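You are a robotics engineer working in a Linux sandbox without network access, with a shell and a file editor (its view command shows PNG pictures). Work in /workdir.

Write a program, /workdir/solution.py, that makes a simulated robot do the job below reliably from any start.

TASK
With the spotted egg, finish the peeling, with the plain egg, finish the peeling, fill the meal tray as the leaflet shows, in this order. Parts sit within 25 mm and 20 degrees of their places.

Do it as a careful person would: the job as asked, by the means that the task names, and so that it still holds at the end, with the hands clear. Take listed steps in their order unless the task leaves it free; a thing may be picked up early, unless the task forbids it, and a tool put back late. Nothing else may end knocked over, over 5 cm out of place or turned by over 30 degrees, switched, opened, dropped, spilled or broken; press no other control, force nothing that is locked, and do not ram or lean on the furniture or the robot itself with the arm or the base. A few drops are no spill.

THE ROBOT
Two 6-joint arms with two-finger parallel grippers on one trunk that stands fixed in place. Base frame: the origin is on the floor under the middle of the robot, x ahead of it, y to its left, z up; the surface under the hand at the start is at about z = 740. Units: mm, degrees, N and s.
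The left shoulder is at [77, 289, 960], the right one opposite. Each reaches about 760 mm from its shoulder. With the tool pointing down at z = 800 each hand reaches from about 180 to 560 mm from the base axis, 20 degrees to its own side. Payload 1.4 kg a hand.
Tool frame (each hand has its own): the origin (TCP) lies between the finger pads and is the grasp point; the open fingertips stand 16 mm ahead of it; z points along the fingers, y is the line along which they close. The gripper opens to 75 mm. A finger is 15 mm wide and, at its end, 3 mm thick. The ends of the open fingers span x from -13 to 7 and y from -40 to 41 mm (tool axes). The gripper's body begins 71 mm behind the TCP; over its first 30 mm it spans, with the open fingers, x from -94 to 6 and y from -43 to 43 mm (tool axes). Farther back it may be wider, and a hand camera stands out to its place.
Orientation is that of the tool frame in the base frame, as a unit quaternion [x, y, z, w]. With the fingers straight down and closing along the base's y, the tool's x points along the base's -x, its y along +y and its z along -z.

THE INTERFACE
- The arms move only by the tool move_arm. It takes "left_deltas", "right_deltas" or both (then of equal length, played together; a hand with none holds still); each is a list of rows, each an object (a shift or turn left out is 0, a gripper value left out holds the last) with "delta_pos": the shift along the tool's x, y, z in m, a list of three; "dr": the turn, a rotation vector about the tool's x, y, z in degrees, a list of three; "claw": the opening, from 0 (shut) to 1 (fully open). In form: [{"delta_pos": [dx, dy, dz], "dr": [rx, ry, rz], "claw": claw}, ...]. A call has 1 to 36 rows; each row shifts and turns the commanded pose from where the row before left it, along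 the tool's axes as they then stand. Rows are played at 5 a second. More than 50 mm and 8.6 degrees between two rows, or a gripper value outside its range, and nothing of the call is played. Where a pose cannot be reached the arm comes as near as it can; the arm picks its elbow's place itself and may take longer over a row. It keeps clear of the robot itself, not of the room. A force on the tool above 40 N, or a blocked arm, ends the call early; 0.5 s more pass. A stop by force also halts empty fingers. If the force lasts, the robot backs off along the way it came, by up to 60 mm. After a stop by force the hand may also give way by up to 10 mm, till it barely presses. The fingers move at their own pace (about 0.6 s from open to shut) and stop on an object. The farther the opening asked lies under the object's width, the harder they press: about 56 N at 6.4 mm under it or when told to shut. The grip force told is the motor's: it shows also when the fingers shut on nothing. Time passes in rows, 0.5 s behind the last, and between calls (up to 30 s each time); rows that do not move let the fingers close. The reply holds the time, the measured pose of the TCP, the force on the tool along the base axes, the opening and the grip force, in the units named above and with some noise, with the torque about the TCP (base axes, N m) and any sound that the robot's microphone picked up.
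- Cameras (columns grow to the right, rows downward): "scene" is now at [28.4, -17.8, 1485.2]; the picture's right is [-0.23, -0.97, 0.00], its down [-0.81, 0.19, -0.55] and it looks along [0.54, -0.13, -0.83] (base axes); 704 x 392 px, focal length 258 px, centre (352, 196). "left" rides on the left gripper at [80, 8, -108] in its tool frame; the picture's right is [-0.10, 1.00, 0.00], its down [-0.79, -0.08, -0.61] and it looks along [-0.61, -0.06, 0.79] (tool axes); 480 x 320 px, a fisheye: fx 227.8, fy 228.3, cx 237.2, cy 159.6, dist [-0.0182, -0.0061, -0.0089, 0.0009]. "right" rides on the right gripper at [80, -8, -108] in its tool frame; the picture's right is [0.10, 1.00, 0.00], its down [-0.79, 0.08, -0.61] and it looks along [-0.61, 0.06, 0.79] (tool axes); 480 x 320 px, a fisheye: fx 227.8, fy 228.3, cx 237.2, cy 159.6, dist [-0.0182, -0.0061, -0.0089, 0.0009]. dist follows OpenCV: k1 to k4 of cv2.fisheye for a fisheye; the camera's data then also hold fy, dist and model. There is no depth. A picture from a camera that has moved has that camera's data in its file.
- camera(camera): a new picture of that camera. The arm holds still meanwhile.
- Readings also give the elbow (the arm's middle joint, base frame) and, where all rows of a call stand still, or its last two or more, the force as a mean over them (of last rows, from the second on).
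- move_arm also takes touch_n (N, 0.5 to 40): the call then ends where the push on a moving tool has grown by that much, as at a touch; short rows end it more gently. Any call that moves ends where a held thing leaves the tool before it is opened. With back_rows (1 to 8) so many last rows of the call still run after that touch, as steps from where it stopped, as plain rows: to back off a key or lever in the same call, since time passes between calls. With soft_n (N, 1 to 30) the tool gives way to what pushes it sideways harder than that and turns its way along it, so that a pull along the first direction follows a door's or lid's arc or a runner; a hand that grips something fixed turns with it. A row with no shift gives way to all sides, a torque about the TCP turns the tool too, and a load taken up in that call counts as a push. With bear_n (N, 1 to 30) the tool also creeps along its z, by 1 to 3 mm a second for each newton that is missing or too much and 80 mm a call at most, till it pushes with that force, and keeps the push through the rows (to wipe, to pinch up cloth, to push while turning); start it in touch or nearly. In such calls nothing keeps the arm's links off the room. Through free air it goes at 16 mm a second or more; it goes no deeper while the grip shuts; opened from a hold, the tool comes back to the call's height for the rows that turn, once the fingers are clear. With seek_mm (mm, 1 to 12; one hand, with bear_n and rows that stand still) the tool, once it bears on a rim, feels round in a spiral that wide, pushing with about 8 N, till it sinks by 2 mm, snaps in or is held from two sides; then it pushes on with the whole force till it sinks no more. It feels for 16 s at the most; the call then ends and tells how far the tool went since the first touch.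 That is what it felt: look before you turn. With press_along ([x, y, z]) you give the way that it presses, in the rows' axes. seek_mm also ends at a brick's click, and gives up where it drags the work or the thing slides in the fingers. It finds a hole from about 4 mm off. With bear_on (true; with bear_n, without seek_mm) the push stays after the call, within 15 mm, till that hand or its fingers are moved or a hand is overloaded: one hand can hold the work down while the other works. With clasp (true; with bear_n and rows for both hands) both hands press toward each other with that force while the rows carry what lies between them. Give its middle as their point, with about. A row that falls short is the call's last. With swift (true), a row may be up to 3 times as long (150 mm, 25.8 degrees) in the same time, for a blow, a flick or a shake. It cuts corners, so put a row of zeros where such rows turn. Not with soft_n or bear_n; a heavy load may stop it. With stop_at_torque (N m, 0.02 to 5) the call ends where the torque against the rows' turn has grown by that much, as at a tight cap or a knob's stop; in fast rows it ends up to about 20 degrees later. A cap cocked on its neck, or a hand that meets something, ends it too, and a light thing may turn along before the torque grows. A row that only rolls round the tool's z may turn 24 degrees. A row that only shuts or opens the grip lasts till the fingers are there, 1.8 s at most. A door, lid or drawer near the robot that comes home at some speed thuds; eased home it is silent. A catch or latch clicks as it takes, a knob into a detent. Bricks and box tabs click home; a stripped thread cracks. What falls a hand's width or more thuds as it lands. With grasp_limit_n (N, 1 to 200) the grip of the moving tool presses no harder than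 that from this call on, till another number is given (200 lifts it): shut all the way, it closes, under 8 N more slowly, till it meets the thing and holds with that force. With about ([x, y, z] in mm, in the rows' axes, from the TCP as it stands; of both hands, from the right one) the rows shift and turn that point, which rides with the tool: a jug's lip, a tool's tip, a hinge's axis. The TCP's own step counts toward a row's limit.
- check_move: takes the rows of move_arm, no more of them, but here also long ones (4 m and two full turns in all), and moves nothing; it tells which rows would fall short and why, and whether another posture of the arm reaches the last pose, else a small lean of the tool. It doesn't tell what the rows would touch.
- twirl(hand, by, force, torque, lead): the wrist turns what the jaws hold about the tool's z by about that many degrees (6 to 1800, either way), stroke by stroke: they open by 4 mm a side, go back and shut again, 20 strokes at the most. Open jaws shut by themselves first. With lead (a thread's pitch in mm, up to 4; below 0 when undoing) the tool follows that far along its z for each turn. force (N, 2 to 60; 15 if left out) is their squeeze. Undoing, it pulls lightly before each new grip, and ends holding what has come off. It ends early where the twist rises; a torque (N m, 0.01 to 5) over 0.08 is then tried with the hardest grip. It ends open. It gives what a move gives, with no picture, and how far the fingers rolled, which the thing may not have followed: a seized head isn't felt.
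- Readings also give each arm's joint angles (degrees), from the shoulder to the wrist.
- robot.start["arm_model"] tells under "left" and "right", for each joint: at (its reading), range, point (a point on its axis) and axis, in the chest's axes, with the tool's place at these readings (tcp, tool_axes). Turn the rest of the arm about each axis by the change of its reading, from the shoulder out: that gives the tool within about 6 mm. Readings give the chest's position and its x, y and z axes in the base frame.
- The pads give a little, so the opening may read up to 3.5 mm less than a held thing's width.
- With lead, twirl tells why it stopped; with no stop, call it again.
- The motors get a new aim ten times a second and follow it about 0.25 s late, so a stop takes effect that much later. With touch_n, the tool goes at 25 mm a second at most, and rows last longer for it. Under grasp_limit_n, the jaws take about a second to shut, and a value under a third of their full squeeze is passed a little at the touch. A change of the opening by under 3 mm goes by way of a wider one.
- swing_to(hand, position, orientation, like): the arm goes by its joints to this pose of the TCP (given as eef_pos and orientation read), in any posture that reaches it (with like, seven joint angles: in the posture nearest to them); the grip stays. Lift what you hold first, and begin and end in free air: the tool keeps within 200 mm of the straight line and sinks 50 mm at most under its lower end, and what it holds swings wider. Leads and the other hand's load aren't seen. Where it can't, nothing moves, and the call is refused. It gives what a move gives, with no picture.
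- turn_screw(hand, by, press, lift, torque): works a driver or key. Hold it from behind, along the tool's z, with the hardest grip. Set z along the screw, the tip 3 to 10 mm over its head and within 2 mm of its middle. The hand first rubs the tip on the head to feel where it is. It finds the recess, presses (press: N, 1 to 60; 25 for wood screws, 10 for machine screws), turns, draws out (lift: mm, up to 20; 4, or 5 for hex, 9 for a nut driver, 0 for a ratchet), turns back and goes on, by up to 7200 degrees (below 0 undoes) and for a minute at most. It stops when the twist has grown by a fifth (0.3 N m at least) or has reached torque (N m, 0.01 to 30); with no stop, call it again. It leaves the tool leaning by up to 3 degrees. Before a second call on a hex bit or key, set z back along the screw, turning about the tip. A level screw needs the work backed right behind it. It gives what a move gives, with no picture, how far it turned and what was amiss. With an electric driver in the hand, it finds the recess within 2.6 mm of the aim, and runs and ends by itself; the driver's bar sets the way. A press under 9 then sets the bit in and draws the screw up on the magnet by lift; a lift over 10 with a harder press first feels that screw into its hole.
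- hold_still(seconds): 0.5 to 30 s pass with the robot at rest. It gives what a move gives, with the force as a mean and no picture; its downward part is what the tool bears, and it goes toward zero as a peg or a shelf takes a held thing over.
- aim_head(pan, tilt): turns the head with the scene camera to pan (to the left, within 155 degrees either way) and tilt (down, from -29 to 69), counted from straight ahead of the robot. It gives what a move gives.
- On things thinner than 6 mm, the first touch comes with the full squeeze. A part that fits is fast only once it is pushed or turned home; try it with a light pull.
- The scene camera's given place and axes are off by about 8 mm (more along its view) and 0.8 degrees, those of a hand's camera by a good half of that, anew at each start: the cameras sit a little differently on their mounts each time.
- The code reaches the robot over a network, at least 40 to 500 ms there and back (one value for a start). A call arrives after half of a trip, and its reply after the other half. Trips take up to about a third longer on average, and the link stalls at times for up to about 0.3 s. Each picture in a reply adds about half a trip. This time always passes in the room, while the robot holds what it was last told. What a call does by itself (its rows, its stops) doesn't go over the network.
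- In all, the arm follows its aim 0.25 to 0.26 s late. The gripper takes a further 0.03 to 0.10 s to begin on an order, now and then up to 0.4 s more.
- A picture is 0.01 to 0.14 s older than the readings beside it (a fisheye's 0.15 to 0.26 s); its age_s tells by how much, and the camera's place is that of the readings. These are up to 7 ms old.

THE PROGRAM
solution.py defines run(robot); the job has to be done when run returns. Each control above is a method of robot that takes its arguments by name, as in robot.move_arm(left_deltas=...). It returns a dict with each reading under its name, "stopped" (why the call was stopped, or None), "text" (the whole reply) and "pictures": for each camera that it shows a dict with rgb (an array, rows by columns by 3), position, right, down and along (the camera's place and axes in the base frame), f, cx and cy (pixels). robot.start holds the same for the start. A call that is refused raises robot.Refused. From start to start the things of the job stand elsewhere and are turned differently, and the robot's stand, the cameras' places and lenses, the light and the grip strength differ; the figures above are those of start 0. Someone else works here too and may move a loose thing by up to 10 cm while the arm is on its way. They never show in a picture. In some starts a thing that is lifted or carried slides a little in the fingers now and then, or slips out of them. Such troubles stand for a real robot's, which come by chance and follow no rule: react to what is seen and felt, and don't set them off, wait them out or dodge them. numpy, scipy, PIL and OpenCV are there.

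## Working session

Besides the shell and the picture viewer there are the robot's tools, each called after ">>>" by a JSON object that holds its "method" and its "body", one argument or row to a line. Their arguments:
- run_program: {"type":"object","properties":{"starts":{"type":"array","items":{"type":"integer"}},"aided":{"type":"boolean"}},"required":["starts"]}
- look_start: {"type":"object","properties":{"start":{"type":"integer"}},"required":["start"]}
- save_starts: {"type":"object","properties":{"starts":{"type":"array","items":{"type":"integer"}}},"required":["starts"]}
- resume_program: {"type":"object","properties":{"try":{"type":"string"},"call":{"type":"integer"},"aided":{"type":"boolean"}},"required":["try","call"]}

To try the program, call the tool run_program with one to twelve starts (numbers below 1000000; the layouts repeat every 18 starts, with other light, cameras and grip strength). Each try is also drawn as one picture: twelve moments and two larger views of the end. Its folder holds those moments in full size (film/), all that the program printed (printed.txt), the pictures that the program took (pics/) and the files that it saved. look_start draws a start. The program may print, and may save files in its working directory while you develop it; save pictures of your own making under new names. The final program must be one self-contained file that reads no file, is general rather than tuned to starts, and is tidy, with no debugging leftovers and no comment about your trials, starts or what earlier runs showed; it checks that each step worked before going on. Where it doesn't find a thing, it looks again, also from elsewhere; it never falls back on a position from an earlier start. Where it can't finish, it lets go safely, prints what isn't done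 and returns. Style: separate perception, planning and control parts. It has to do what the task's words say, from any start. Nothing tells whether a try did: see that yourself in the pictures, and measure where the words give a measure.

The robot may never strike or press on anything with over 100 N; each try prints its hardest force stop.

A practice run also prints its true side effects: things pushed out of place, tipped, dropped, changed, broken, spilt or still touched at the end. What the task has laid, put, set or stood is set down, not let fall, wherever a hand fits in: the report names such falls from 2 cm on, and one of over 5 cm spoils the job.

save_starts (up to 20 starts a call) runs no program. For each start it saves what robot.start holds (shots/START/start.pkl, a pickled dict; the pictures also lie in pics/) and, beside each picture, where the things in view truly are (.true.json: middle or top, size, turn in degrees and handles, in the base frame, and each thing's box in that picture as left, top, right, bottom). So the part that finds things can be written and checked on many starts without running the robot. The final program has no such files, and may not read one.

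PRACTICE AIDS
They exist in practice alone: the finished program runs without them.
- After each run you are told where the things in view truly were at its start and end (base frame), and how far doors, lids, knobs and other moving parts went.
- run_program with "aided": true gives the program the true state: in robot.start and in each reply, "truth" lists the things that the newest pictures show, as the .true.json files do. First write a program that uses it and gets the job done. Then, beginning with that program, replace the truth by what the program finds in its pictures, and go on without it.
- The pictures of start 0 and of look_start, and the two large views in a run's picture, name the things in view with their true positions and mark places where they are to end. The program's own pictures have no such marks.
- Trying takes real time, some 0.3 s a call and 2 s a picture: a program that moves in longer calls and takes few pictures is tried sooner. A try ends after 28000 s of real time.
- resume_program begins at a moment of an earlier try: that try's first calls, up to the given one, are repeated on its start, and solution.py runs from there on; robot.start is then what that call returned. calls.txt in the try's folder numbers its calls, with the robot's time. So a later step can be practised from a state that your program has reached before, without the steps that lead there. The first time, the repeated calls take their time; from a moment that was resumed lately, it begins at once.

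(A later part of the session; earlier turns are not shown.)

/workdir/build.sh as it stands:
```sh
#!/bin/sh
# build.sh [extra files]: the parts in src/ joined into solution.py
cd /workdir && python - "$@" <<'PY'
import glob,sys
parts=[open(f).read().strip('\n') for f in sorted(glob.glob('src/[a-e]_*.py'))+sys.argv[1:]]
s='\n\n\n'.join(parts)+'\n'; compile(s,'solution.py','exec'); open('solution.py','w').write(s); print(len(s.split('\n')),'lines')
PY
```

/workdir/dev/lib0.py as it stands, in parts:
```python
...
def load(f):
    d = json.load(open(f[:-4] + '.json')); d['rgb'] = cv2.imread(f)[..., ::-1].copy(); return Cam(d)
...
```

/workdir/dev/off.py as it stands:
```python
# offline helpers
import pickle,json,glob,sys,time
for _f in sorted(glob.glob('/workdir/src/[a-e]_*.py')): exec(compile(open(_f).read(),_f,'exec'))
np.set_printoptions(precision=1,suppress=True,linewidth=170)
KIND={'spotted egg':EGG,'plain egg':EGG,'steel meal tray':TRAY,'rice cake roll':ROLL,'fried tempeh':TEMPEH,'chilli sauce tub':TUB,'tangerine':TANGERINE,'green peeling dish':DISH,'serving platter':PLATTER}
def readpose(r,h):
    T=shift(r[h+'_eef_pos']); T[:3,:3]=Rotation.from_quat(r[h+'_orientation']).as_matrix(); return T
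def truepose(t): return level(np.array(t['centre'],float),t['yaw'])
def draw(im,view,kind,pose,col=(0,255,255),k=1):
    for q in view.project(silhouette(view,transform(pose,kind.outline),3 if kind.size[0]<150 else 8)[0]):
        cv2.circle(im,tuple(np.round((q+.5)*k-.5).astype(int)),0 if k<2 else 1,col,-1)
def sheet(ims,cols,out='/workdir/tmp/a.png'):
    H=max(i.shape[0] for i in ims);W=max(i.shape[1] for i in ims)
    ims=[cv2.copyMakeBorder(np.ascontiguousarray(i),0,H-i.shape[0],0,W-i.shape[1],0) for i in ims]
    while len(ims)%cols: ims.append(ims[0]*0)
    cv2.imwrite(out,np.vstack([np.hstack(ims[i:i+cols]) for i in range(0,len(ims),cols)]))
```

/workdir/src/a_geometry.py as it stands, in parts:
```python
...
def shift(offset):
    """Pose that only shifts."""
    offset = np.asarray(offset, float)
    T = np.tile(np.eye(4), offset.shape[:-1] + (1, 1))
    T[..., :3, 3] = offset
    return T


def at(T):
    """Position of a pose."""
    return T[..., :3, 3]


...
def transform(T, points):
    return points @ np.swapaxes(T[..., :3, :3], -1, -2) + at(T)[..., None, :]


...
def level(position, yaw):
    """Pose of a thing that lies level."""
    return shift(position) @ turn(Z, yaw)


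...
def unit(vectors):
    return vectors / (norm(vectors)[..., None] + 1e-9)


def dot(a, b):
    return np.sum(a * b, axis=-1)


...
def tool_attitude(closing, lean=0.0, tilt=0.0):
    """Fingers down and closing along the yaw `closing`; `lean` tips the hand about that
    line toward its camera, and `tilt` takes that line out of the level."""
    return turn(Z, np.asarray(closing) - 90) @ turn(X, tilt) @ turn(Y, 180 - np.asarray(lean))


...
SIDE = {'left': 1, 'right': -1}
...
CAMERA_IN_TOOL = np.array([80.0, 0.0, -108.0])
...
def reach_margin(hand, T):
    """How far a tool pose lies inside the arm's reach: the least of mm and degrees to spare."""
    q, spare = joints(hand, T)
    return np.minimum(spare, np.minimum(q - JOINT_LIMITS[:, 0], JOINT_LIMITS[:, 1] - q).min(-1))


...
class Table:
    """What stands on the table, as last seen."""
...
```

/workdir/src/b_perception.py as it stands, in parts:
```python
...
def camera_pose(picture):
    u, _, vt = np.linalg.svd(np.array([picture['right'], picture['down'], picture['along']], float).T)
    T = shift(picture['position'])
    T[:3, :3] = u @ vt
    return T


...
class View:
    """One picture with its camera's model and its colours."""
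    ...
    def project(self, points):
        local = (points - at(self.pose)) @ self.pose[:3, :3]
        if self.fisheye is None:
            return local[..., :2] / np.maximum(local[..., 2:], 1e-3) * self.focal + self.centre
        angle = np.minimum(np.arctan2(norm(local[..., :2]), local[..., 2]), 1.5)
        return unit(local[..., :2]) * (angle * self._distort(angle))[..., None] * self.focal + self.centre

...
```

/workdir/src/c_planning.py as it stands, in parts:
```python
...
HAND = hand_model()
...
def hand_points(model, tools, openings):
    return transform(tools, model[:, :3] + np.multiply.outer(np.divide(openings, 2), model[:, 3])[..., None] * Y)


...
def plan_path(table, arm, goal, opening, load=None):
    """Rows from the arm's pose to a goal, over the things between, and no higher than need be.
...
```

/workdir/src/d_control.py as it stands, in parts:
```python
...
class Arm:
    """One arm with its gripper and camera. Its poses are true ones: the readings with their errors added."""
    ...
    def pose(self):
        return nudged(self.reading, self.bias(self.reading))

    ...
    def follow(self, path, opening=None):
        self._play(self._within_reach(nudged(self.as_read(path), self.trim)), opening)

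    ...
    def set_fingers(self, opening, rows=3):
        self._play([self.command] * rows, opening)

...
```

View /workdir/runs/033_start71/film.png

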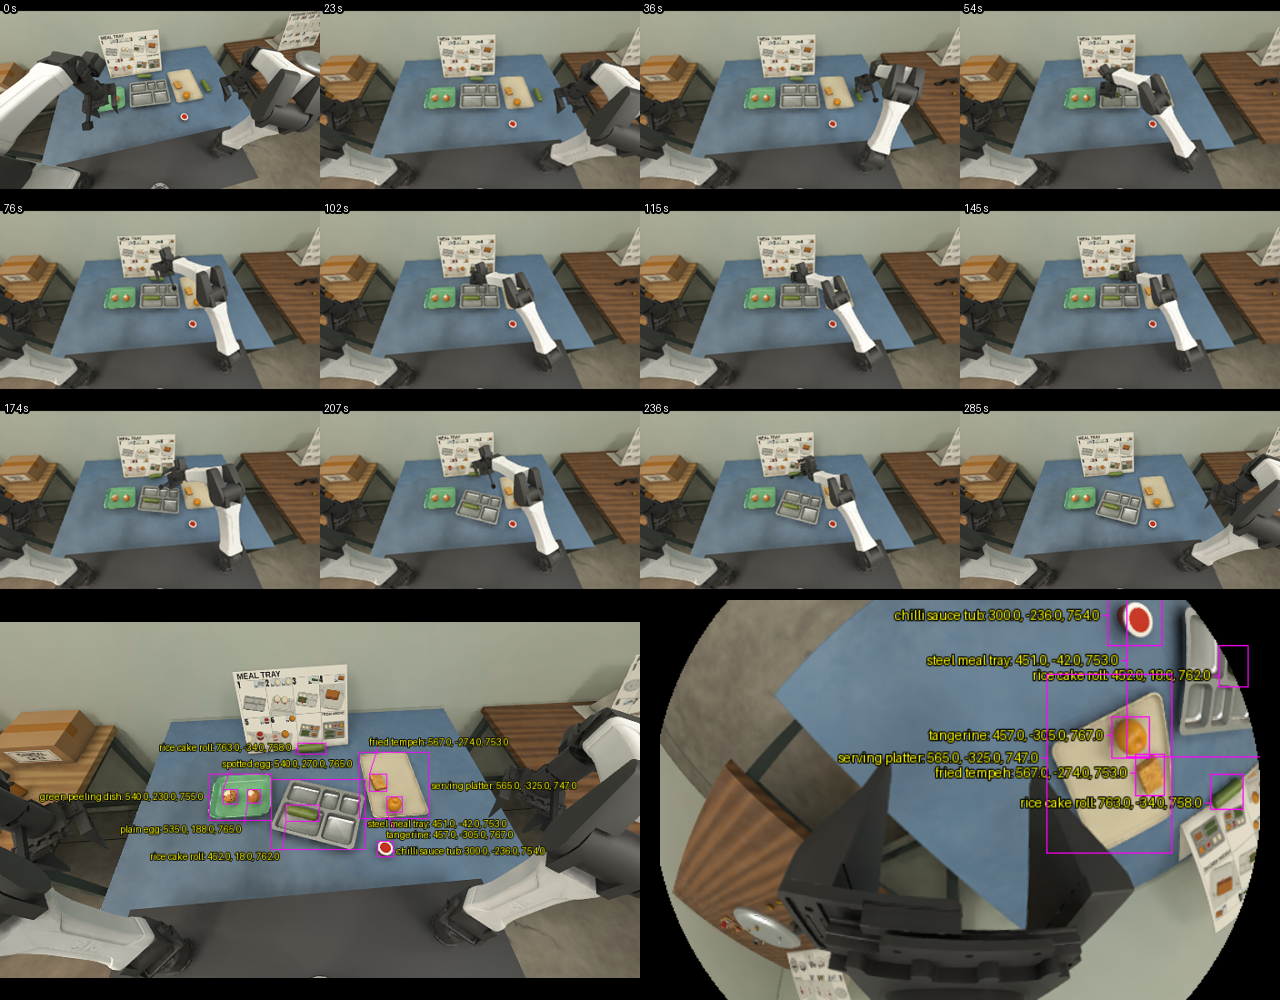

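```bash
cd /workdir && awk '$1>=45 && $1<=86' runs/033_start71/moves.txt | cut -c1-250; echo; awk '$1>=65 && $1<=76' runs/033_start89/moves.txt | cut -c1-250
```

```text
46 1 r[659, -54, 831](r647 c61 l27 t-42) cmd-read [-0.8 -0.9 -3.8  0.   0.3 -0.1] trim [ 2.2 -2.4 -0.4 -0.5  0.3 -0.1] open 54.1 F [1.9, 0.8, -1.4] j [25.0, 60.7, 0.0, 62.3, 12.6, 86.4, -68.6]
47 4 r[682, -58, 804](r667 c62 l27 t-42) cmd-read [ 0.6 -0.6 -4.2  0.   0.3 -0.1] trim [ 2.2 -2.4 -0.4 -0.5  0.3 -0.1] open 47.9 F [1.7, 0.6, -0.5] j [23.7, 69.6, 0.0, 50.9, 15.3, 85.5, -69.4]
48 1 r[680, -56, 800](r666 c61 l27 t-41) cmd-read [ 1.3 -0.9 -0.9  0.1  0.2 -0.1] trim [ 0.8 -0.8 -0.4  0.   0.3 -0. ] open 50.7 F [3.5, 1.6, -1.0] j [23.9, 69.4, 0.0, 52.1, 14.3, 85.3, -69.1]
49 1 r[680, -56, 800](r666 c62 l27 t-42) cmd-read [ 0.9 -0.6 -0.7  0.2  0.3 -0. ] trim [ 0.8 -0.8 -0.4  0.   0.3 -0. ] open 47.3 F [-0.4, -0.7, 0.5] j [23.8, 69.5, 0.0, 52.0, 14.2, 85.3, -69.1]
51 1 r[681, -56, 800](r667 c61 l28 t-42) cmd-read [ 1.   0.6 -1.   0.1  0.4 -0. ] trim [ 0.9 -0.6 -0.7  0.2  0.3 -0. ] open 47.3 F [-2.3, -1.4, 0.1] j [23.8, 69.5, 0.0, 52.0, 14.1, 85.1, -69.0]
52 7 r[704, -57, 771](r687 c62 l27 t-41) cmd-read [ 3.3 -0.7  0.1  0.5 -0.7  0.1] trim [ 0.9 -0.6 -0.7  0.2  0.3 -0. ] open 47.3 F [1.6, 0.3, -0.1] j [22.7, 83.8, 0.0, 28.9, 24.0, 84.4, -69.5]
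53 1 r[710, -56, 777](r694 c61 l28 t-42) cmd-read [-1.2 -1.5 -5.4 -0.   0.4  0.3] trim [ 3.1 -0.7 -0.7  0.5 -0.6  0.1] open 47.3 F [0.8, -0.1, -0.8] j [22.6, 83.7, 0.0, 29.1, 21.8, 84.3, -69.6]
54 1 r[707, -57, 776](r691 c62 l28 t-42) cmd-read [-2.1 -1.4 -4.4 -0.5  1.1  0.3] trim [-0.7 -1.4 -0.7  0.   0.2  0.3] open 47.2 F [-0.2, 0.3, 0.6] j [22.6, 81.9, 0.0, 33.1, 19.7, 84.1, -69.9]
55 4 r[711, -56, 773](r695 c62 l29 t-43) cmd-read [ -5.9  -3.2 -17.5  -0.7   1.8   0.1] trim [-0.7 -1.4 -0.7  0.   0.2  0.3] open 47.3 F [-0.5, 0.4, 2.0] j [22.6, 83.7, 0.0, 30.5, 19.8, 84.2, -69.9]
56 2 r[715, -55, 775](r699 c62 l29 t-44) cmd-read [ -9.8  -3.7 -19.7  -0.7   2.9   0. ] trim [-0.7 -1.4 -0.7  0.   0.2  0.3] open 31.6 F [-0.1, 1.1, 1.9] j [22.5, 84.3, 0.0, 29.6, 19.3, 84.3, -70.4]
57 2 r[715, -55, 775](r699 c62 l29 t-44) cmd-read [ -9.8  -3.7 -19.6  -0.7   2.9   0. ] trim [-0.7 -1.4 -0.7  0.   0.2  0.3] open 31.6 F [0.0, -0.5, 2.7] j [22.5, 84.3, 0.0, 29.6, 19.3, 84.3, -70.4]
58 10 r[713, -56, 784](r697 c62 l29 t-44) cmd-read [ 1.1 -0.5 34.1  0.1  0.2  0.2] trim [0. 0. 0. 0. 0. 0.] open 7.3 F [2.3, 1.3, -0.6] j [22.5, 81.8, 0.0, 32.4, 19.0, 84.3, -70.6]
59 2 r[713, -54, 784](r697 c62 l29 t-44) cmd-read [ 0.1 -1.9  0.6  0.   0.2 -0. ] trim [0. 0. 0. 0. 0. 0.] open 0.0 F [-0.8, -0.5, 0.1] j [22.7, 82.0, 0.0, 32.3, 18.7, 84.4, -70.5]
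60 2 r[713, -54, 784](r697 c62 l29 t-44) cmd-read [ 0.1 -1.9  0.6  0.   0.2 -0. ] trim [0. 0. 0. 0. 0. 0.] open 0.0 F [-0.5, 0.1, -0.4] j [22.7, 82.0, 0.0, 32.3, 18.7, 84.4, -70.5]
61 3 r[714, -54, 785](r698 c62 l29 t-44) cmd-read [-1.1 -1.8 -0.2 -0.1  0.3 -0.1] trim [0. 0. 0. 0. 0. 0.] open 10.3 F [0.3, 0.0, 0.6] j [22.7, 82.3, 0.0, 31.7, 18.9, 84.4, -70.5]
62 9 r[650, -49, 829](r640 c61 l27 t-42) cmd-read [ 5.6  2.8 15.3  0.8 -2.  -0.3] trim [0. 0. 0. 0. 0. 0.] open 10.3 F [-0.1, -0.2, -0.8] j [25.8, 58.7, 0.0, 67.3, 8.8, 86.6, -68.7]
63 2 r[654, -47, 837](r645 c60 l28 t-44) cmd-read [ 0.8  0.7  7.5  0.2 -0.8 -0.2] trim [0. 0. 0. 0. 0. 0.] open 74.9 F [-0.3, 0.0, -0.1] j [25.8, 58.7, 0.0, 66.4, 8.5, 86.6, -68.7]
64 1 r[654, -47, 837](r645 c60 l28 t-44) cmd-read [ 0.8  0.7  7.5  0.2 -0.8 -0.2] trim [0. 0. 0. 0. 0. 0.] open 74.9 F [0.3, 0.8, 0.3] j [25.8, 58.7, 0.0, 66.4, 8.5, 86.6, -68.7]
66 4 r[674, -76, 823](r654 c67 l42 t-41) cmd-read [ 2.2 -1.8  2.6  0.2 -0.8  0. ] trim [0. 0. 0. 0. 0. 0.] open 74.9 F [0.1, -0.1, 0.6] j [16.6, 61.7, 0.0, 65.0, 6.4, 62.2, -75.3]
67 1 r[675, -76, 823](r654 c67 l42 t-41) cmd-read [ 1.7 -1.   2.8  0.3 -0.7  0.2] trim [0. 0. 0. 0. 0. 0.] open 74.9 F [-0.5, -0.1, 1.3] j [16.5, 61.7, 0.0, 65.0, 6.4, 62.3, -75.3]
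69 1 r[680, -75, 826](r659 c67 l43 t-42) cmd-read [ 0.6 -1.7  1.2  0.2 -0.3 -0.1] trim [ 1.7 -1.   2.8  0.3 -0.7  0.2] open 47.2 F [-2.1, -0.5, 0.9] j [16.4, 62.6, 0.0, 64.0, 5.6, 62.0, -75.4]
70 4 r[701, -74, 802](r679 c67 l43 t-42) cmd-read [ 1.9 -4.   0.2  0.2 -0.3 -0. ] trim [ 1.7 -1.   2.8  0.3 -0.7  0.2] open 47.1 F [-2.8, -0.2, 1.4] j [16.0, 71.4, 0.0, 51.9, 8.9, 61.7, -75.8]
71 1 r[703, -77, 802](r680 c67 l43 t-42) cmd-read [ 0.5 -3.6 -0.5 -0.1  0.1 -0.1] trim [ 1.9 -3.7  2.8  0.2 -0.4  0. ] open 47.1 F [0.4, 0.2, -0.1] j [15.6, 71.4, 0.0, 51.6, 9.2, 61.3, -76.0]
72 1 r[703, -77, 802](r680 c68 l43 t-42) cmd-read [ 0.5 -3.5 -0.4 -0.   0.1 -0.2] trim [ 1.9 -3.7  2.8  0.2 -0.4  0. ] open 47.1 F [-2.7, -0.9, 0.8] j [15.6, 71.4, 0.0, 51.6, 9.2, 61.4, -76.0]
74 1 r[699, -78, 799](r676 c68 l42 t-41) cmd-read [-0.2 -3.3  3.6  0.1 -0.5 -0.3] trim [ 0.5 -3.5 -0.4 -0.   0.1 -0.2] open 47.1 F [0.6, 0.8, -1.1] j [15.6, 71.3, 0.0, 52.0, 10.0, 61.4, -76.0]
75 8 r[721, -80, 758](r696 c69 l41 t-39) cmd-read [ 7.3 -2.  12.3  0.6 -2.3 -0.2] trim [ 0.5 -3.5 -0.4 -0.   0.1 -0.2] open 47.1 F [-0.7, 0.6, -0.1] j [14.8, 89.3, 0.0, 23.2, 22.9, 61.0, -76.5]
76 2 r[739, -76, 784](r714 c67 l44 t-45) cmd-read [ -4.9  -5.2 -12.4  -0.3   1.7  -0.2] trim [ 6.6 -2.1 -0.4  0.6 -2.  -0.2] open 47.1 F [2.7, -0.3, -1.3] j [14.8, 88.5, 0.0, 23.5, 17.0, 61.0, -76.5]
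77 3 r[727, -79, 773](r702 c69 l43 t-42) cmd-read [-3.5 -5.3 -2.6 -0.4  1.6 -0.3] trim [-3.8 -4.9 -0.4 -0.3  1.3 -0.1] open 47.3 F [-1.4, 0.2, 1.3] j [14.8, 86.6, 0.0, 27.3, 18.8, 60.7, -76.6]
78 4 r[732, -78, 772](r707 c68 l43 t-43) cmd-read [ -8.3  -5.5 -19.1  -0.7   2.8  -0.3] trim [-3.8 -4.9 -0.4 -0.3  1.3 -0.1] open 47.3 F [1.1, 0.5, 1.5] j [14.7, 88.8, 0.0, 23.8, 18.9, 60.7, -76.7]
79 2 r[732, -77, 777](r708 c68 l44 t-44) cmd-read [ -8.6  -6.9 -24.   -1.1   3.5  -0.9] trim [-3.8 -4.9 -0.4 -0.3  1.3 -0.1] open 0.5 F [-5.0, -1.0, 2.7] j [14.6, 87.7, 0.0, 25.5, 17.8, 60.0, -77.1]
80 2 r[732, -77, 777](r708 c68 l44 t-44) cmd-read [ -8.4  -6.8 -23.8  -1.1   3.5  -0.9] trim [-3.8 -4.9 -0.4 -0.3  1.3 -0.1] open 0.5 F [-3.6, -1.1, 2.8] j [14.6, 87.7, 0.0, 25.5, 17.9, 60.0, -77.1]
81 2 r[732, -77, 777](r708 c69 l44 t-44) cmd-read [ -8.4  -6.8 -23.8  -1.    3.4  -1. ] trim [-3.8 -4.9 -0.4 -0.3  1.3 -0.1] open 0.5 F [-4.4, -1.2, 2.9] j [14.6, 87.7, 0.0, 25.4, 17.9, 60.0, -77.1]
82 3 r[732, -77, 776](r707 c68 l44 t-43) cmd-read [ -8.   -7.1 -22.9  -1.    3.   -0.8] trim [-3.8 -4.9 -0.4 -0.3  1.3 -0.1] open 10.6 F [-1.6, -1.0, 2.8] j [14.7, 88.1, 0.0, 24.5, 18.8, 60.1, -76.9]
83 10 r[670, -84, 824](r646 c68 l42 t-43) cmd-read [ 1.   5.3 11.3  0.7  0.7  0.5] trim [0. 0. 0. 0. 0. 0.] open 10.5 F [-0.5, -0.4, 0.1] j [15.9, 59.5, 0.0, 70.8, 1.6, 62.1, -76.3]
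84 2 r[671, -84, 826](r648 c68 l42 t-43) cmd-read [-1.7  0.3 -2.4 -0.2  0.2 -0. ] trim [0. 0. 0. 0. 0. 0.] open 10.5 F [-2.5, -1.7, -0.8] j [15.9, 59.5, 0.0, 70.5, 1.6, 62.1, -76.3]
85 3 r[673, -84, 829](r649 c67 l43 t-43) cmd-read [-3.2 -0.4 -5.1 -0.3  0.6 -0.1] trim [0. 0. 0. 0. 0. 0.] open 20.8 F [-1.5, -0.7, -1.0] j [15.9, 59.5, 0.0, 70.2, 1.5, 62.1, -76.2]
86 2 r[676, -82, 835](r653 c67 l43 t-44) cmd-read [ -6.5  -1.8 -10.3  -0.4   1.2  -0.2] trim [0. 0. 0. 0. 0. 0.] open 74.4 F [-0.3, -0.5, 0.7] j [15.9, 59.5, 0.0, 69.3, 1.9, 62.1, -76.3]

66 1 r[671, -68, 827](r653 c66 l43 t-46) cmd-read [ 1.   1.1  0.6 -0.3 -0.6 -0. ] trim [ 1.2  0.2 -5.4 -0.2 -0.3  0.1] open 49.8 F [-2.9, -1.0, 0.7] j [17.6, 59.7, 0.0, 73.2, -5.1, 63.5, -76.0]
67 5 r[706, -67, 797](r686 c67 l43 t-47) cmd-read [ 2.  -1.2 -3.2 -0.2 -0.1  0.1] trim [ 1.2  0.2 -5.4 -0.2 -0.3  0.1] open 46.6 F [-1.9, -0.7, 1.1] j [16.7, 71.5, 0.0, 56.5, -0.3, 62.9, -76.6]
68 1 r[706, -67, 798](r686 c67 l43 t-47) cmd-read [ 1.9 -1.2 -3.4 -0.2 -0.1  0.1] trim [ 1.2  0.2 -5.4 -0.2 -0.3  0.1] open 46.6 F [-1.7, -0.4, 1.0] j [16.7, 71.5, 0.0, 56.5, -0.3, 62.9, -76.6]
70 1 r[710, -70, 798](r689 c67 l43 t-47) cmd-read [ 1.6 -0.6 -3.1 -0.2  0.   0.1] trim [ 1.9 -1.2 -3.4 -0.2 -0.1  0.1] open 46.6 F [0.2, 0.0, 0.3] j [16.3, 72.6, 0.0, 54.2, 0.9, 62.6, -76.8]
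71 7 r[728, -72, 749](r705 c69 l41 t-43) cmd-read [12.3  0.5 18.9  0.6 -3.7 -0.1] trim [ 1.9 -1.2 -3.4 -0.2 -0.1  0.1] open 46.6 F [-1.8, -0.1, 1.2] j [15.5, 91.2, 0.0, 24.3, 16.2, 61.7, -77.3]
72 2 r[751, -70, 778](r728 c67 l45 t-51) cmd-read [-2.5 -0.2 -9.2 -0.6  1.  -0.1] trim [0. 0. 0. 0. 0. 0.] open 46.6 F [-0.4, -0.2, 0.2] j [15.2, 92.0, 0.0, 22.0, 9.7, 61.7, -77.5]
73 2 r[761, -66, 800](r739 c65 l48 t-55) cmd-read [-10.   -4.2 -21.8  -1.2   4.2  -0.3] trim [0. 0. 0. 0. 0. 0.] open 46.6 F [1.6, 1.1, 1.9] j [15.2, 91.7, 0.0, 21.2, 6.5, 61.5, -77.5]
74 3 r[751, -69, 775](r728 c67 l45 t-50) cmd-read [ 0.3 -1.   2.9  0.  -0.2 -0.2] trim [0. 0. 0. 0. 0. 0.] open 56.5 F [0.0, 0.0, 1.6] j [15.2, 94.0, 0.0, 18.3, 11.7, 61.6, -77.5]
75 10 r[687, -67, 873](r669 c61 l48 t-56) cmd-read [-10.5   3.6 -37.6  -1.4   6.2   0.4] trim [0. 0. 0. 0. 0. 0.] open 56.5 F [-4.3, -1.3, 1.0] j [17.4, 56.3, 0.0, 77.8, -17.0, 64.2, -76.6]
76 2 r[686, -68, 872](r668 c62 l48 t-56) cmd-read [ 0.9  0.5  1.9  0.2 -0.6  0.1] trim [0. 0. 0. 0. 0. 0.] open 56.5 F [-2.4, -1.0, 0.4] j [17.4, 56.4, 0.0, 77.6, -16.2, 64.2, -76.6]
```

```bash
cd /workdir && ls shots | tr '\n' ' '; cat > tmp/t11.py <<'E'
exec(open('/workdir/dev/off.py').read())
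ims=[]
for s in (0,3,5,7,9,11):
    st=pickle.load(open(f'/workdir/shots/{s}/start.pkl','rb')); p=st['pictures']['scene']; v=View(p,camera_pose(p))
    for h in SIDE:
        T=readpose(st,h); c=v.project(transform(T,np.array([[0,0,-90.]])))[0]
        if not (40<c[0]<660 and 30<c[1]<360): continue
        k=3; im=cv2.resize(np.clip((v.rgb[...,::-1]/255.)**0.55*255,0,255).astype(np.uint8),None,fx=k,fy=k,interpolation=cv2.INTER_CUBIC)
        P=hand_points(HAND,T[None],np.array([75.]))[0]
        for q,pp,r in zip(v.project(P),P,HAND[:,4]):
            cv2.circle(im,tuple(np.round((q+.5)*k-.5).astype(int)),max(1,int(k*r*v.focal[0]/dot(pp-at(v.pose),v.pose[:3,2]))) if r>6 else 1,(0,255,255),1)
        im=cv2.copyMakeBorder(im,*[400]*4,0); x,y=(c*k+400).astype(int); ims.append(im[y-190:y+190,x-190:x+190].copy())
sheet(ims[:8],4)
E
python tmp/t11.py
```

```text
0 1 10 100 101 102 103 104 105 106 107 108 109 11 110 111 112 113 114 115 116 117 118 119 12 13 14 15 16 17 2 3 4 5 6 7 8 9 
```

View /workdir/tmp/a.png

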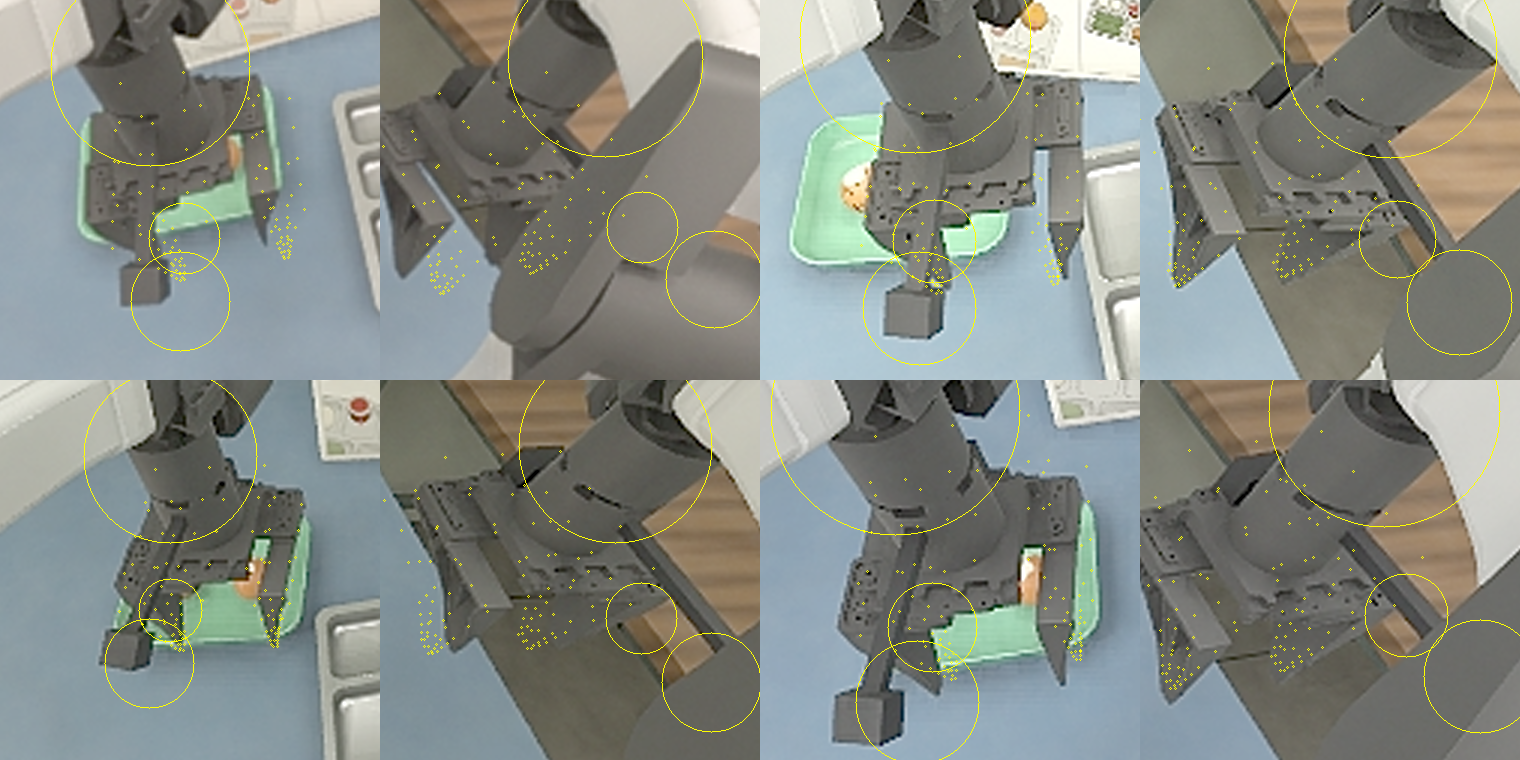

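```bash
cd /workdir && ls runs/*/moves.txt | tr '\n' ' '; python - <<'E'
import glob,re,numpy as np
for f in sorted(glob.glob('runs/*/moves.txt')):
    prev=None
    for l in open(f):
        m=re.match(r'(\d+) (\d+) (\S+ \S+ \S+ \S+ \S+ \S+) cmd-read \[(.*?)\] trim \[(.*?)\] open (\S+) F \[(.*?)\] j \[(.*?)\]',l)
        d=np.array(m[4].split(),float)
        if abs(d[2])>9 and not d[2]<-15: print(f[5:16],m[1],m[2],m[3],d[:3],d[4],'F',m[7],'j',m[8])
E
```

```text
runs/031_start35/moves.txt runs/031_start53/moves.txt runs/033_start35/moves.txt runs/033_start53/moves.txt runs/033_start71/moves.txt runs/033_start89/moves.txt 033_start35 18 7 r[508, -476, 794](r481 c28 l3 t-9) [ 4.8 -1.7  9.9] -0.9 F -2.0, 1.5, -1.5 j -17.1, 66.6, 0.0, 44.7, 66.7, 96.5, -24.5
033_start35 43 8 r[710, -55, 779](r694 c62 l28 t-42) [-2.1 -1.4 -9.9] 0.4 F 0.1, 0.4, -0.2 j 22.5, 82.2, 0.0, 32.5, 19.3, 83.4, -70.0
033_start35 48 10 r[702, -61, 791](r685 c64 l26 t-40) [ 8.5  3.2 20.9] -2.7 F -2.7, -0.5, -0.9 j 22.2, 78.6, 0.0, 35.9, 21.6, 83.2, -70.6
033_start35 49 21 r[584, -344, 813](r526 c10 l26 t-33) [ 4.  -2.  10.6] -1.3 F 2.2, 1.0, -0.6 j 5.4, 53.1, 0.0, 74.1, 26.8, 119.9, -16.3
033_start35 50 1 r[584, -344, 813](r526 c10 l26 t-33) [ 4.1 -2.  10.7] -1.3 F -0.2, -0.6, -2.2 j 5.4, 53.1, 0.0, 74.1, 26.8, 119.9, -16.3
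033_start35 75 7 r[598, -346, 796](r540 c9 l20 t0) [ 6.3  0.7 13.4] -1.8 F -1.4, -0.3, -0.8 j -5.1, 66.3, 0.0, 45.0, 51.7, 86.8, -9.4
033_start53 50 1 r[709, -68, 779](r688 c53 l34 t-42) [-5.4 -5.1 -9.6] 1.8 F 0.0, 0.2, 0.6 j 22.0, 77.5, 0.0, 44.3, 9.1, 85.8, -63.7
033_start53 51 1 r[707, -68, 780](r687 c54 l33 t-42) [ -6.8  -6.5 -10.3] 2.3 F 4.2, 1.0, -0.4 j 21.9, 77.2, 0.0, 44.4, 9.7, 85.8, -63.9
033_start53 52 1 r[706, -70, 779](r685 c54 l32 t-42) [-6.9 -6.8 -9.7] 2.6 F 1.5, 0.6, 0.8 j 21.9, 77.0, 0.0, 44.8, 10.1, 85.7, -64.1
033_start53 56 10 r[703, -74, 796](r681 c56 l31 t-41) [-0.9 -2.6 20. ] 0.6 F 4.7, 1.5, 0.1 j 21.6, 74.5, 0.0, 44.5, 14.4, 85.5, -64.4
033_start53 72 7 r[714, -57, 754](r697 c70 l41 t-39) [ 8.3  0.9 17.3] -2.5 F 1.1, 0.6, -0.4 j 16.7, 89.9, 0.0, 23.9, 20.8, 60.4, -77.1
033_start53 77 2 r[718, -57, 764](r701 c70 l42 t-41) [-4.9 -0.1 -9.8] 2.0 F -3.7, -2.0, 1.4 j 16.4, 87.8, 0.0, 27.4, 17.6, 59.7, -77.4
033_start53 82 2 r[655, -64, 808](r639 c69 l40 t-37) [ 3.6  2.8 11.6] -0.9 F -2.2, -1.4, -0.8 j 17.8, 61.8, 0.0, 67.1, 7.7, 61.3, -76.2
033_start53 99 3 r[750, -53, 782](r732 c-110 l-10 t56) [-1.6 -0.1 -9.3] 0.2 F -1.2, -0.9, 1.0 j 17.6, 93.7, 0.0, 18.3, 14.9, 95.7, 98.7
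033_start53 110 9 r[740, -71, 752](r717 c-103 l0 t53) [ 8.6  2.  18.8] -2.9 F 2.4, 1.1, -0.6 j 17.5, 91.2, 0.0, 26.7, 12.7, 100.1, 96.4
033_start53 111 2 r[750, -67, 758](r727 c-105 l-2 t56) [ 6.3  0.3 12.7] -1.8 F -2.0, -0.5, 0.1 j 17.5, 94.1, 0.0, 22.3, 10.8, 99.9, 96.5
033_start53 122 3 r[664, -79, 819](r643 c-108 l-3 t59) [ -7.9  -2.7 -10.8] 1.3 F 0.3, -0.2, -0.2 j 19.5, 58.0, 0.0, 84.9, -17.7, 102.4, 98.0
033_start53 123 2 r[664, -79, 819](r643 c-108 l-3 t59) [ -7.9  -2.9 -10.8] 1.3 F 0.6, 0.5, 0.1 j 19.5, 58.0, 0.0, 85.0, -17.7, 102.4, 98.0
033_start53 125 48 r[769, -73, 852](r744 c63 l33 t-64) [ -4.7  -5.  -14.2] 0.9 F -1.4, -0.3, 0.5 j 19.7, 80.2, 0.0, 36.8, -2.2, 83.6, -79.5
033_start53 126 1 r[769, -73, 852](r744 c63 l33 t-64) [ -4.7  -4.9 -14.4] 0.9 F -1.1, -0.1, -0.5 j 19.7, 80.1, 0.0, 36.8, -2.2, 83.6, -79.5
033_start53 128 2 r[769, -73, 854](r744 c63 l33 t-64) [ -4.8  -4.9 -14.4] 0.9 F -1.4, 0.4, 1.0 j 19.6, 80.1, 0.0, 36.8, -2.2, 83.6, -79.5
033_start53 138 1 r[779, -70, 853](r755 c-100 l0 t69) [ -7.8  -3.3 -14.3] 1.2 F 2.9, 1.2, -1.2 j 16.3, 85.7, 0.0, 28.0, 0.9, 98.6, 91.7
033_start53 139 1 r[778, -70, 849](r753 c-100 l0 t68) [ -6.5  -2.9 -10.4] 0.8 F 2.7, 1.1, -0.4 j 16.3, 85.7, 0.0, 28.5, 0.9, 98.6, 91.7
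033_start53 140 1 r[778, -70, 849](r753 c-100 l0 t68) [ -6.5  -2.9 -10.3] 0.8 F 2.2, 0.6, -0.2 j 16.3, 85.7, 0.0, 28.5, 0.9, 98.6, 91.7
033_start53 142 2 r[778, -70, 849](r753 c-100 l0 t68) [ -6.4  -3.  -10.2] 0.6 F 1.5, 0.7, -0.5 j 16.3, 85.7, 0.0, 28.5, 0.9, 98.7, 91.7
033_start53 144 2 r[778, -70, 850](r753 c-100 l0 t69) [ -6.2  -2.9 -11.9] 1.2 F -1.1, 0.6, 0.1 j 16.3, 85.0, 0.0, 30.0, -0.3, 98.7, 91.6
033_start53 145 2 r[778, -70, 851](r753 c-100 l0 t69) [ -6.2  -3.1 -12.2] 1.2 F -0.4, -0.4, 0.4 j 16.4, 85.0, 0.0, 30.0, -0.3, 98.7, 91.6
033_start53 146 3 r[778, -70, 851](r753 c-100 l0 t69) [ -6.2  -3.1 -12.2] 1.2 F -0.2, -1.1, -1.0 j 16.4, 85.0, 0.0, 30.0, -0.3, 98.7, 91.6
033_start53 147 2 r[778, -70, 851](r753 c-100 l0 t69) [ -6.3  -3.2 -12.2] 1.2 F -1.1, -0.5, 0.0 j 16.4, 85.0, 0.0, 30.0, -0.3, 98.7, 91.6
033_start53 149 1 r[642, -89, 901](r619 c0 l41 t0) [ -7.4  -2.  -11.9] 1.2 F 1.0, 0.3, 0.9 j 20.2, 63.9, 0.0, 32.5, 45.8, 91.0, -0.2
033_start53 150 1 r[642, -89, 901](r619 c0 l41 t0) [ -7.4  -2.  -11.8] 1.2 F 0.4, 0.8, -0.4 j 20.2, 63.9, 0.0, 32.5, 45.8, 91.0, -0.2
033_start71 58 10 r[713, -56, 784](r697 c62 l29 t-44) [ 1.1 -0.5 34.1] 0.2 F 2.3, 1.3, -0.6 j 22.5, 81.8, 0.0, 32.4, 19.0, 84.3, -70.6
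033_start71 62 9 r[650, -49, 829](r640 c61 l27 t-42) [ 5.6  2.8 15.3] -2.0 F -0.1, -0.2, -0.8 j 25.8, 58.7, 0.0, 67.3, 8.8, 86.6, -68.7
033_start71 75 8 r[721, -80, 758](r696 c69 l41 t-39) [ 7.3 -2.  12.3] -2.3 F -0.7, 0.6, -0.1 j 14.8, 89.3, 0.0, 23.2, 22.9, 61.0, -76.5
033_start71 76 2 r[739, -76, 784](r714 c67 l44 t-45) [ -4.9  -5.2 -12.4] 1.7 F 2.7, -0.3, -1.3 j 14.8, 88.5, 0.0, 23.5, 17.0, 61.0, -76.5
033_start71 83 10 r[670, -84, 824](r646 c68 l42 t-43) [ 1.   5.3 11.3] 0.7 F -0.5, -0.4, 0.1 j 15.9, 59.5, 0.0, 70.8, 1.6, 62.1, -76.3
033_start71 86 2 r[676, -82, 835](r653 c67 l43 t-44) [ -6.5  -1.8 -10.3] 1.2 F -0.3, -0.5, 0.7 j 15.9, 59.5, 0.0, 69.3, 1.9, 62.1, -76.3
033_start71 91 48 r[661, -52, 839](r650 c-105 l-2 t57) [ -5.9  -1.1 -11.5] 1.0 F -0.9, -1.3, 0.2 j 21.4, 56.4, 0.0, 79.7, -8.4, 100.9, 96.6
033_start71 92 1 r[661, -52, 839](r650 c-105 l-2 t57) [ -5.9  -1.1 -11.6] 1.0 F -1.6, -0.2, 0.6 j 21.4, 56.4, 0.0, 79.7, -8.4, 100.9, 96.6
033_start71 95 7 r[695, -46, 804](r683 c-105 l-2 t56) [ -7.2  -3.8 -14.8] 1.6 F -2.5, -1.2, 0.5 j 20.8, 68.5, 0.0, 63.7, -3.9, 100.7, 96.8
033_start71 96 1 r[695, -49, 804](r682 c-104 l-2 t56) [ -8.5  -3.5 -15. ] 1.8 F 4.1, 0.6, 0.2 j 20.4, 68.3, 0.0, 63.8, -3.9, 100.0, 96.2
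033_start71 97 1 r[694, -49, 803](r682 c-104 l-2 t56) [ -8.   -3.5 -13.9] 1.8 F 0.7, 0.1, 0.3 j 20.4, 68.4, 0.0, 63.9, -3.9, 100.1, 96.2
033_start71 101 9 r[734, -46, 771](r719 c-103 l-1 t55) [ -5.6  -4.7 -12.8] 0.4 F -2.3, -0.6, 0.3 j 19.2, 87.0, 0.0, 31.8, 10.4, 98.7, 95.4
033_start71 102 1 r[736, -47, 770](r721 c-103 l-2 t56) [ -6.9  -4.8 -11.2] 1.3 F 1.2, 0.5, 0.1 j 19.1, 86.5, 0.0, 34.2, 7.0, 98.9, 95.5
033_start71 113 19 r[769, -64, 852](r747 c-63 l33 t64) [ -6.2  -0.5 -12.5] 0.7 F 1.0, 0.1, 0.4 j 17.1, 83.4, 0.0, 29.3, 3.0, 98.7, 76.3
033_start71 119 2 r[771, -63, 855](r749 c-63 l34 t65) [ -7.9  -1.3 -14.3] 1.6 F 1.1, -0.4, 1.1 j 17.1, 83.4, 0.0, 29.8, 1.4, 98.7, 76.8
033_start71 120 2 r[771, -63, 855](r749 c-63 l34 t65) [ -7.8  -1.4 -14.1] 1.5 F 0.1, -0.4, -0.8 j 17.2, 83.4, 0.0, 29.8, 1.4, 98.7, 76.8
033_start71 121 3 r[771, -63, 855](r749 c-63 l34 t65) [ -7.8  -1.5 -14.1] 1.5 F 1.1, -0.1, 0.7 j 17.2, 83.4, 0.0, 29.9, 1.4, 98.7, 76.8
033_start71 122 2 r[771, -63, 855](r749 c-63 l34 t65) [ -7.8  -1.5 -14.1] 1.5 F -0.3, 0.1, -1.5 j 17.2, 83.4, 0.0, 29.9, 1.4, 98.7, 76.8
033_start71 126 18 r[770, -63, 853](r748 c62 l33 t-64) [ -5.7  -3.7 -13.7] 0.7 F 1.8, 0.2, -0.7 j 20.2, 83.1, 0.0, 30.0, 2.4, 83.4, -79.4
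033_start71 131 3 r[770, -64, 850](r747 c63 l34 t-64) [ -5.1  -3.1 -10.9] 1.2 F -0.6, -0.7, 0.6 j 20.2, 82.4, 0.0, 32.3, 0.2, 83.1, -79.7
033_start71 132 2 r[771, -63, 854](r749 c62 l34 t-64) [ -6.7  -4.  -14.7] 1.4 F 0.8, 0.3, 0.6 j 20.2, 83.0, 0.0, 30.5, 1.2, 83.1, -79.6
033_start71 133 2 r[771, -63, 853](r749 c62 l34 t-64) [ -6.7  -3.9 -14.3] 1.3 F 1.2, -0.2, 0.2 j 20.2, 83.0, 0.0, 30.5, 1.2, 83.1, -79.6
033_start71 134 3 r[771, -63, 853](r749 c62 l34 t-64) [ -6.7  -3.8 -14.3] 1.3 F 0.6, 0.3, -0.4 j 20.2, 83.0, 0.0, 30.5, 1.2, 83.1, -79.6
033_start71 135 2 r[771, -63, 853](r749 c62 l34 t-64) [ -6.6  -3.8 -14.2] 1.3 F 0.4, 0.8, -0.5 j 20.2, 83.0, 0.0, 30.5, 1.2, 83.1, -79.6
033_start71 136 18 r[641, -83, 903](r619 c0 l42 t0) [ -5.7  -3.  -13. ] 2.1 F -0.9, 0.4, -1.2 j 21.0, 63.9, 0.0, 31.9, 46.3, 91.5, -1.0
033_start71 137 1 r[641, -83, 903](r619 c0 l42 t0) [ -5.7  -3.  -13. ] 2.1 F -1.0, 0.1, -0.4 j 21.0, 63.9, 0.0, 31.9, 46.3, 91.5, -1.0
033_start89 35 16 r[609, -73, 834](r594 c0 l37 t0) [ 8.4  0.6 14.6] -2.0 F 1.0, -0.1, -0.2 j 22.6, 59.6, 0.0, 53.6, 32.8, 90.3, -0.5
033_start89 36 1 r[611, -72, 836](r596 c0 l38 t0) [ 6.7  0.  12.7] -1.6 F -0.7, -1.1, -0.4 j 22.5, 59.6, 0.0, 53.2, 32.8, 90.3, -0.5
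033_start89 37 1 r[611, -72, 837](r596 c0 l38 t0) [ 6.6 -0.1 12.5] -1.5 F -2.0, -0.6, -0.5 j 22.5, 59.6, 0.0, 53.2, 32.8, 90.3, -0.5
033_start89 51 8 r[713, -59, 783](r695 c62 l28 t-42) [ -4.6  -2.7 -12.8] 1.3 F 4.1, 1.7, -0.1 j 22.1, 82.2, 0.0, 31.7, 19.9, 83.3, -70.1
033_start89 58 9 r[653, -52, 829](r643 c61 l28 t-43) [ 5.9  3.6 13.2] -1.7 F -1.5, -0.4, -0.6 j 25.3, 58.7, 0.0, 68.8, 5.8, 86.0, -68.9
033_start89 71 7 r[728, -72, 749](r705 c69 l41 t-43) [12.3  0.5 18.9] -3.7 F -1.8, -0.1, 1.2 j 15.5, 91.2, 0.0, 24.3, 16.2, 61.7, -77.3
033_start89 72 2 r[751, -70, 778](r728 c67 l45 t-51) [-2.5 -0.2 -9.2] 1.0 F -0.4, -0.2, 0.2 j 15.2, 92.0, 0.0, 22.0, 9.7, 61.7, -77.5
033_start89 88 9 r[740, -71, 750](r717 c-103 l0 t53) [ 8.1  1.7 25.6] -3.7 F -1.2, 0.3, 0.1 j 17.3, 91.6, 0.0, 25.5, 13.8, 99.3, 96.1
033_start89 89 2 r[749, -67, 754](r727 c-104 l-2 t56) [ 6.4  0.4 22.7] -3.0 F 1.5, 0.9, 0.0 j 17.5, 96.2, 0.0, 18.1, 13.6, 99.6, 96.2
033_start89 96 5 r[762, -63, 826](r741 c-66 l30 t61) [ 1.6 -5.  12.2] -2.0 F 4.7, 1.1, -1.4 j 17.4, 84.2, 0.0, 31.5, 2.4, 98.9, 76.9
033_start89 110 32 l[751, 10, 825](r749 c75 l31 t-61) [ 2.9 -1.1 15.4] -2.3 F 2.9, -1.2, -0.4 j 23.9, 84.8, 0.0, 29.7, 1.4, 109.7, 83.2
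033_start89 121 32 r[775, -77, 850](r748 c63 l33 t-64) [ -7.9  -1.3 -10.6] 0.8 F 4.8, 1.2, -1.6 j 19.1, 83.1, 0.0, 30.9, 1.0, 83.2, -79.7
033_start89 122 1 r[775, -77, 850](r748 c63 l33 t-64) [ -7.8  -1.4 -10.2] 0.8 F 0.7, 0.9, -0.1 j 19.1, 83.1, 0.0, 30.9, 1.0, 83.2, -79.7
033_start89 124 2 r[775, -77, 851](r748 c63 l33 t-64) [-7.6 -1.5 -9.6] 0.8 F 2.1, 1.0, -0.1 j 19.1, 83.1, 0.0, 30.9, 1.0, 83.2, -79.7
```

```bash
cd /workdir && cat > dev/sideview.py <<'E'
def run(robot):
    from PIL import Image
    arm = Arm(robot, 'left'); right = Arm(robot, 'right')
    def show(tag):
        for cam in ('left', 'right'):
            r = robot.camera(camera=cam); Image.fromarray(np.asarray(r['pictures'][cam]['rgb'])[..., :3]).save(f'{tag}_{cam}.png')
        print(tag, r['right_eef_pos'], r['right_joint angles'], r['right_ft_force'], [(t['name'], t['centre'], t['yaw'], t.get('tilt')) for t in r.get('truth') or [] if 'tray' in t['name'] or 'roll' in t['name']])
    print(robot.start['right_eef_pos'], robot.start['right_joint angles'])
    for k in range(3):
        r = robot.hold_still(seconds=0.5); print(r['right_eef_pos'], r['right_joint angles'], r['right_ft_force'])
    goal = shift([690, 170, 815]) @ tool_attitude(90 - 72, 25)
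    goal = min((shift([x, 160, 800]) @ tool_attitude(90 + a, l, t) for x in (620, 640, 660) for a in (-50, -60, -70, -80) for l in (35, 45, 55) for t in (-30, -15, 0, 15, 30)),
               key=lambda T: (reach_margin('left', T) < 8) * 999 + np.degrees(np.arccos(dot(unit(np.array([690, -70, 770]) - transform(T, CAMERA_IN_TOOL[None])[0]), T[:3, :3] @ [-.4, 0, .92]))) + transform(T, CAMERA_IN_TOOL[None])[0][2] / 5 - at(T)[0] / 5)
    tb = Table(); tb.dish.pose = level([540, 230, 755], -90)
    arm.follow(plan_path(tb, arm, goal, 75), 75); arm.set_fingers(75, 4)
    show('a')
E
./build.sh dev/sideview.py
```

```text
2497 lines
```

>>> {"method": "resume_program", "body": {
  "try": "033_start89",
  "call": 71,
  "aided": true
}}

```text
start 89: the program crashed; ended at 160 s after 7 calls; force stops 0; side effects: none; picture: runs/034_start89/film.png
truly, at the start (base frame, mm): spotted egg middle [540.0, 270.0, 765.0], turned -16.0 degrees; plain egg middle [535.0, 188.0, 765.0], turned 9.0 degrees; steel meal tray middle [538.0, -50.0, 753.0], turned -94.0 degrees; rice cake roll middle [514.0, -480.0, 758.0], turned -177.0 degrees; rice cake roll middle [708.0, -41.0, 758.0], turned 82.0 degrees; fried tempeh middle [567.0, -274.0, 753.0], turned -171.0 degrees; chilli sauce tub middle [300.0, -237.0, 754.0], turned -7.0 degrees; tangerine middle [457.0, -305.0, 767.0], turned -90.0 degrees; green peeling dish middle [540.0, 230.0, 755.0], turned -90.0 degrees; serving platter middle [565.0, -325.0, 747.0], turned -90.0 degrees
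truly, at the end (base frame, mm): spotted egg middle [540.0, 270.0, 765.0], turned -16.0 degrees; plain egg middle [535.0, 188.0, 765.0], turned 9.0 degrees; steel meal tray middle [506.0, -46.0, 753.0], turned -98.0 degrees; rice cake roll middle [492.0, 6.0, 762.0], turned -97.0 degrees; rice cake roll middle [693.0, -20.0, 758.0], turned 146.0 degrees; fried tempeh middle [567.0, -274.0, 753.0], turned -171.0 degrees; chilli sauce tub middle [300.0, -237.0, 754.0], turned -7.0 degrees; tangerine middle [457.0, -305.0, 767.0], turned -90.0 degrees; green peeling dish middle [540.0, 230.0, 755.0], turned -90.0 degrees; leaflet middle [849.0, 15.0, 873.0], turned -90.0 degrees; serving platter middle [565.0, -325.0, 747.0], turned -90.0 degrees
[717.6, -77.3, 717.5] [15.3, 90.6, 0.0, 28.0, 16.0, 61.7, -77.6]
[742.1, -70.9, 758.0] [15.3, 89.7, 0.0, 26.0, 10.9, 61.6, -77.8] [2.3, 1.1, 2.6]
[742.1, -70.9, 758.1] [15.3, 89.7, 0.0, 26.1, 10.9, 61.6, -77.9] [3.9, 0.8, 3.5]
[742.1, -70.9, 758.1] [15.3, 89.6, 0.0, 26.1, 10.9, 61.6, -77.9] [3.7, 1.9, 2.1]
Traceback (most recent call last):
  File "solution.py", line 2496, in run
    show('a')
    ~~~~^^^^^
  File "solution.py", line 2487, in show
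    print(tag, r['right_eef_pos'], r['right_joint angles'], r['right_ft_force'], [(t['name'], t['centre'], t['yaw'], t.get('tilt')) for t in r.get('truth') or [] if 'tray' in t['name'] or 'roll' in t['name']])
               ~^^^^^^^^^^^^^^^^^
KeyError: 'right_eef_pos'
```

```bash
cd /workdir && python - <<'E'
import cv2,numpy as np
a=cv2.imread('runs/034_start89/a_left.png'); import glob
f=sorted(glob.glob('runs/034_start89/film/*.png')); print(f[-4:])
b=cv2.imread(f[-1]); print(b.shape)
a=cv2.resize(a,None,fx=2,fy=2,interpolation=cv2.INTER_CUBIC); a=((a/255.)**.7*255).astype(np.uint8)
cv2.imwrite('tmp/a.png',a)
E
```

```text
['runs/034_start89/film/08_121s.png', 'runs/034_start89/film/09_130s.png', 'runs/034_start89/film/10_147s.png', 'runs/034_start89/film/11_160s.png']
(400, 640, 3)
```

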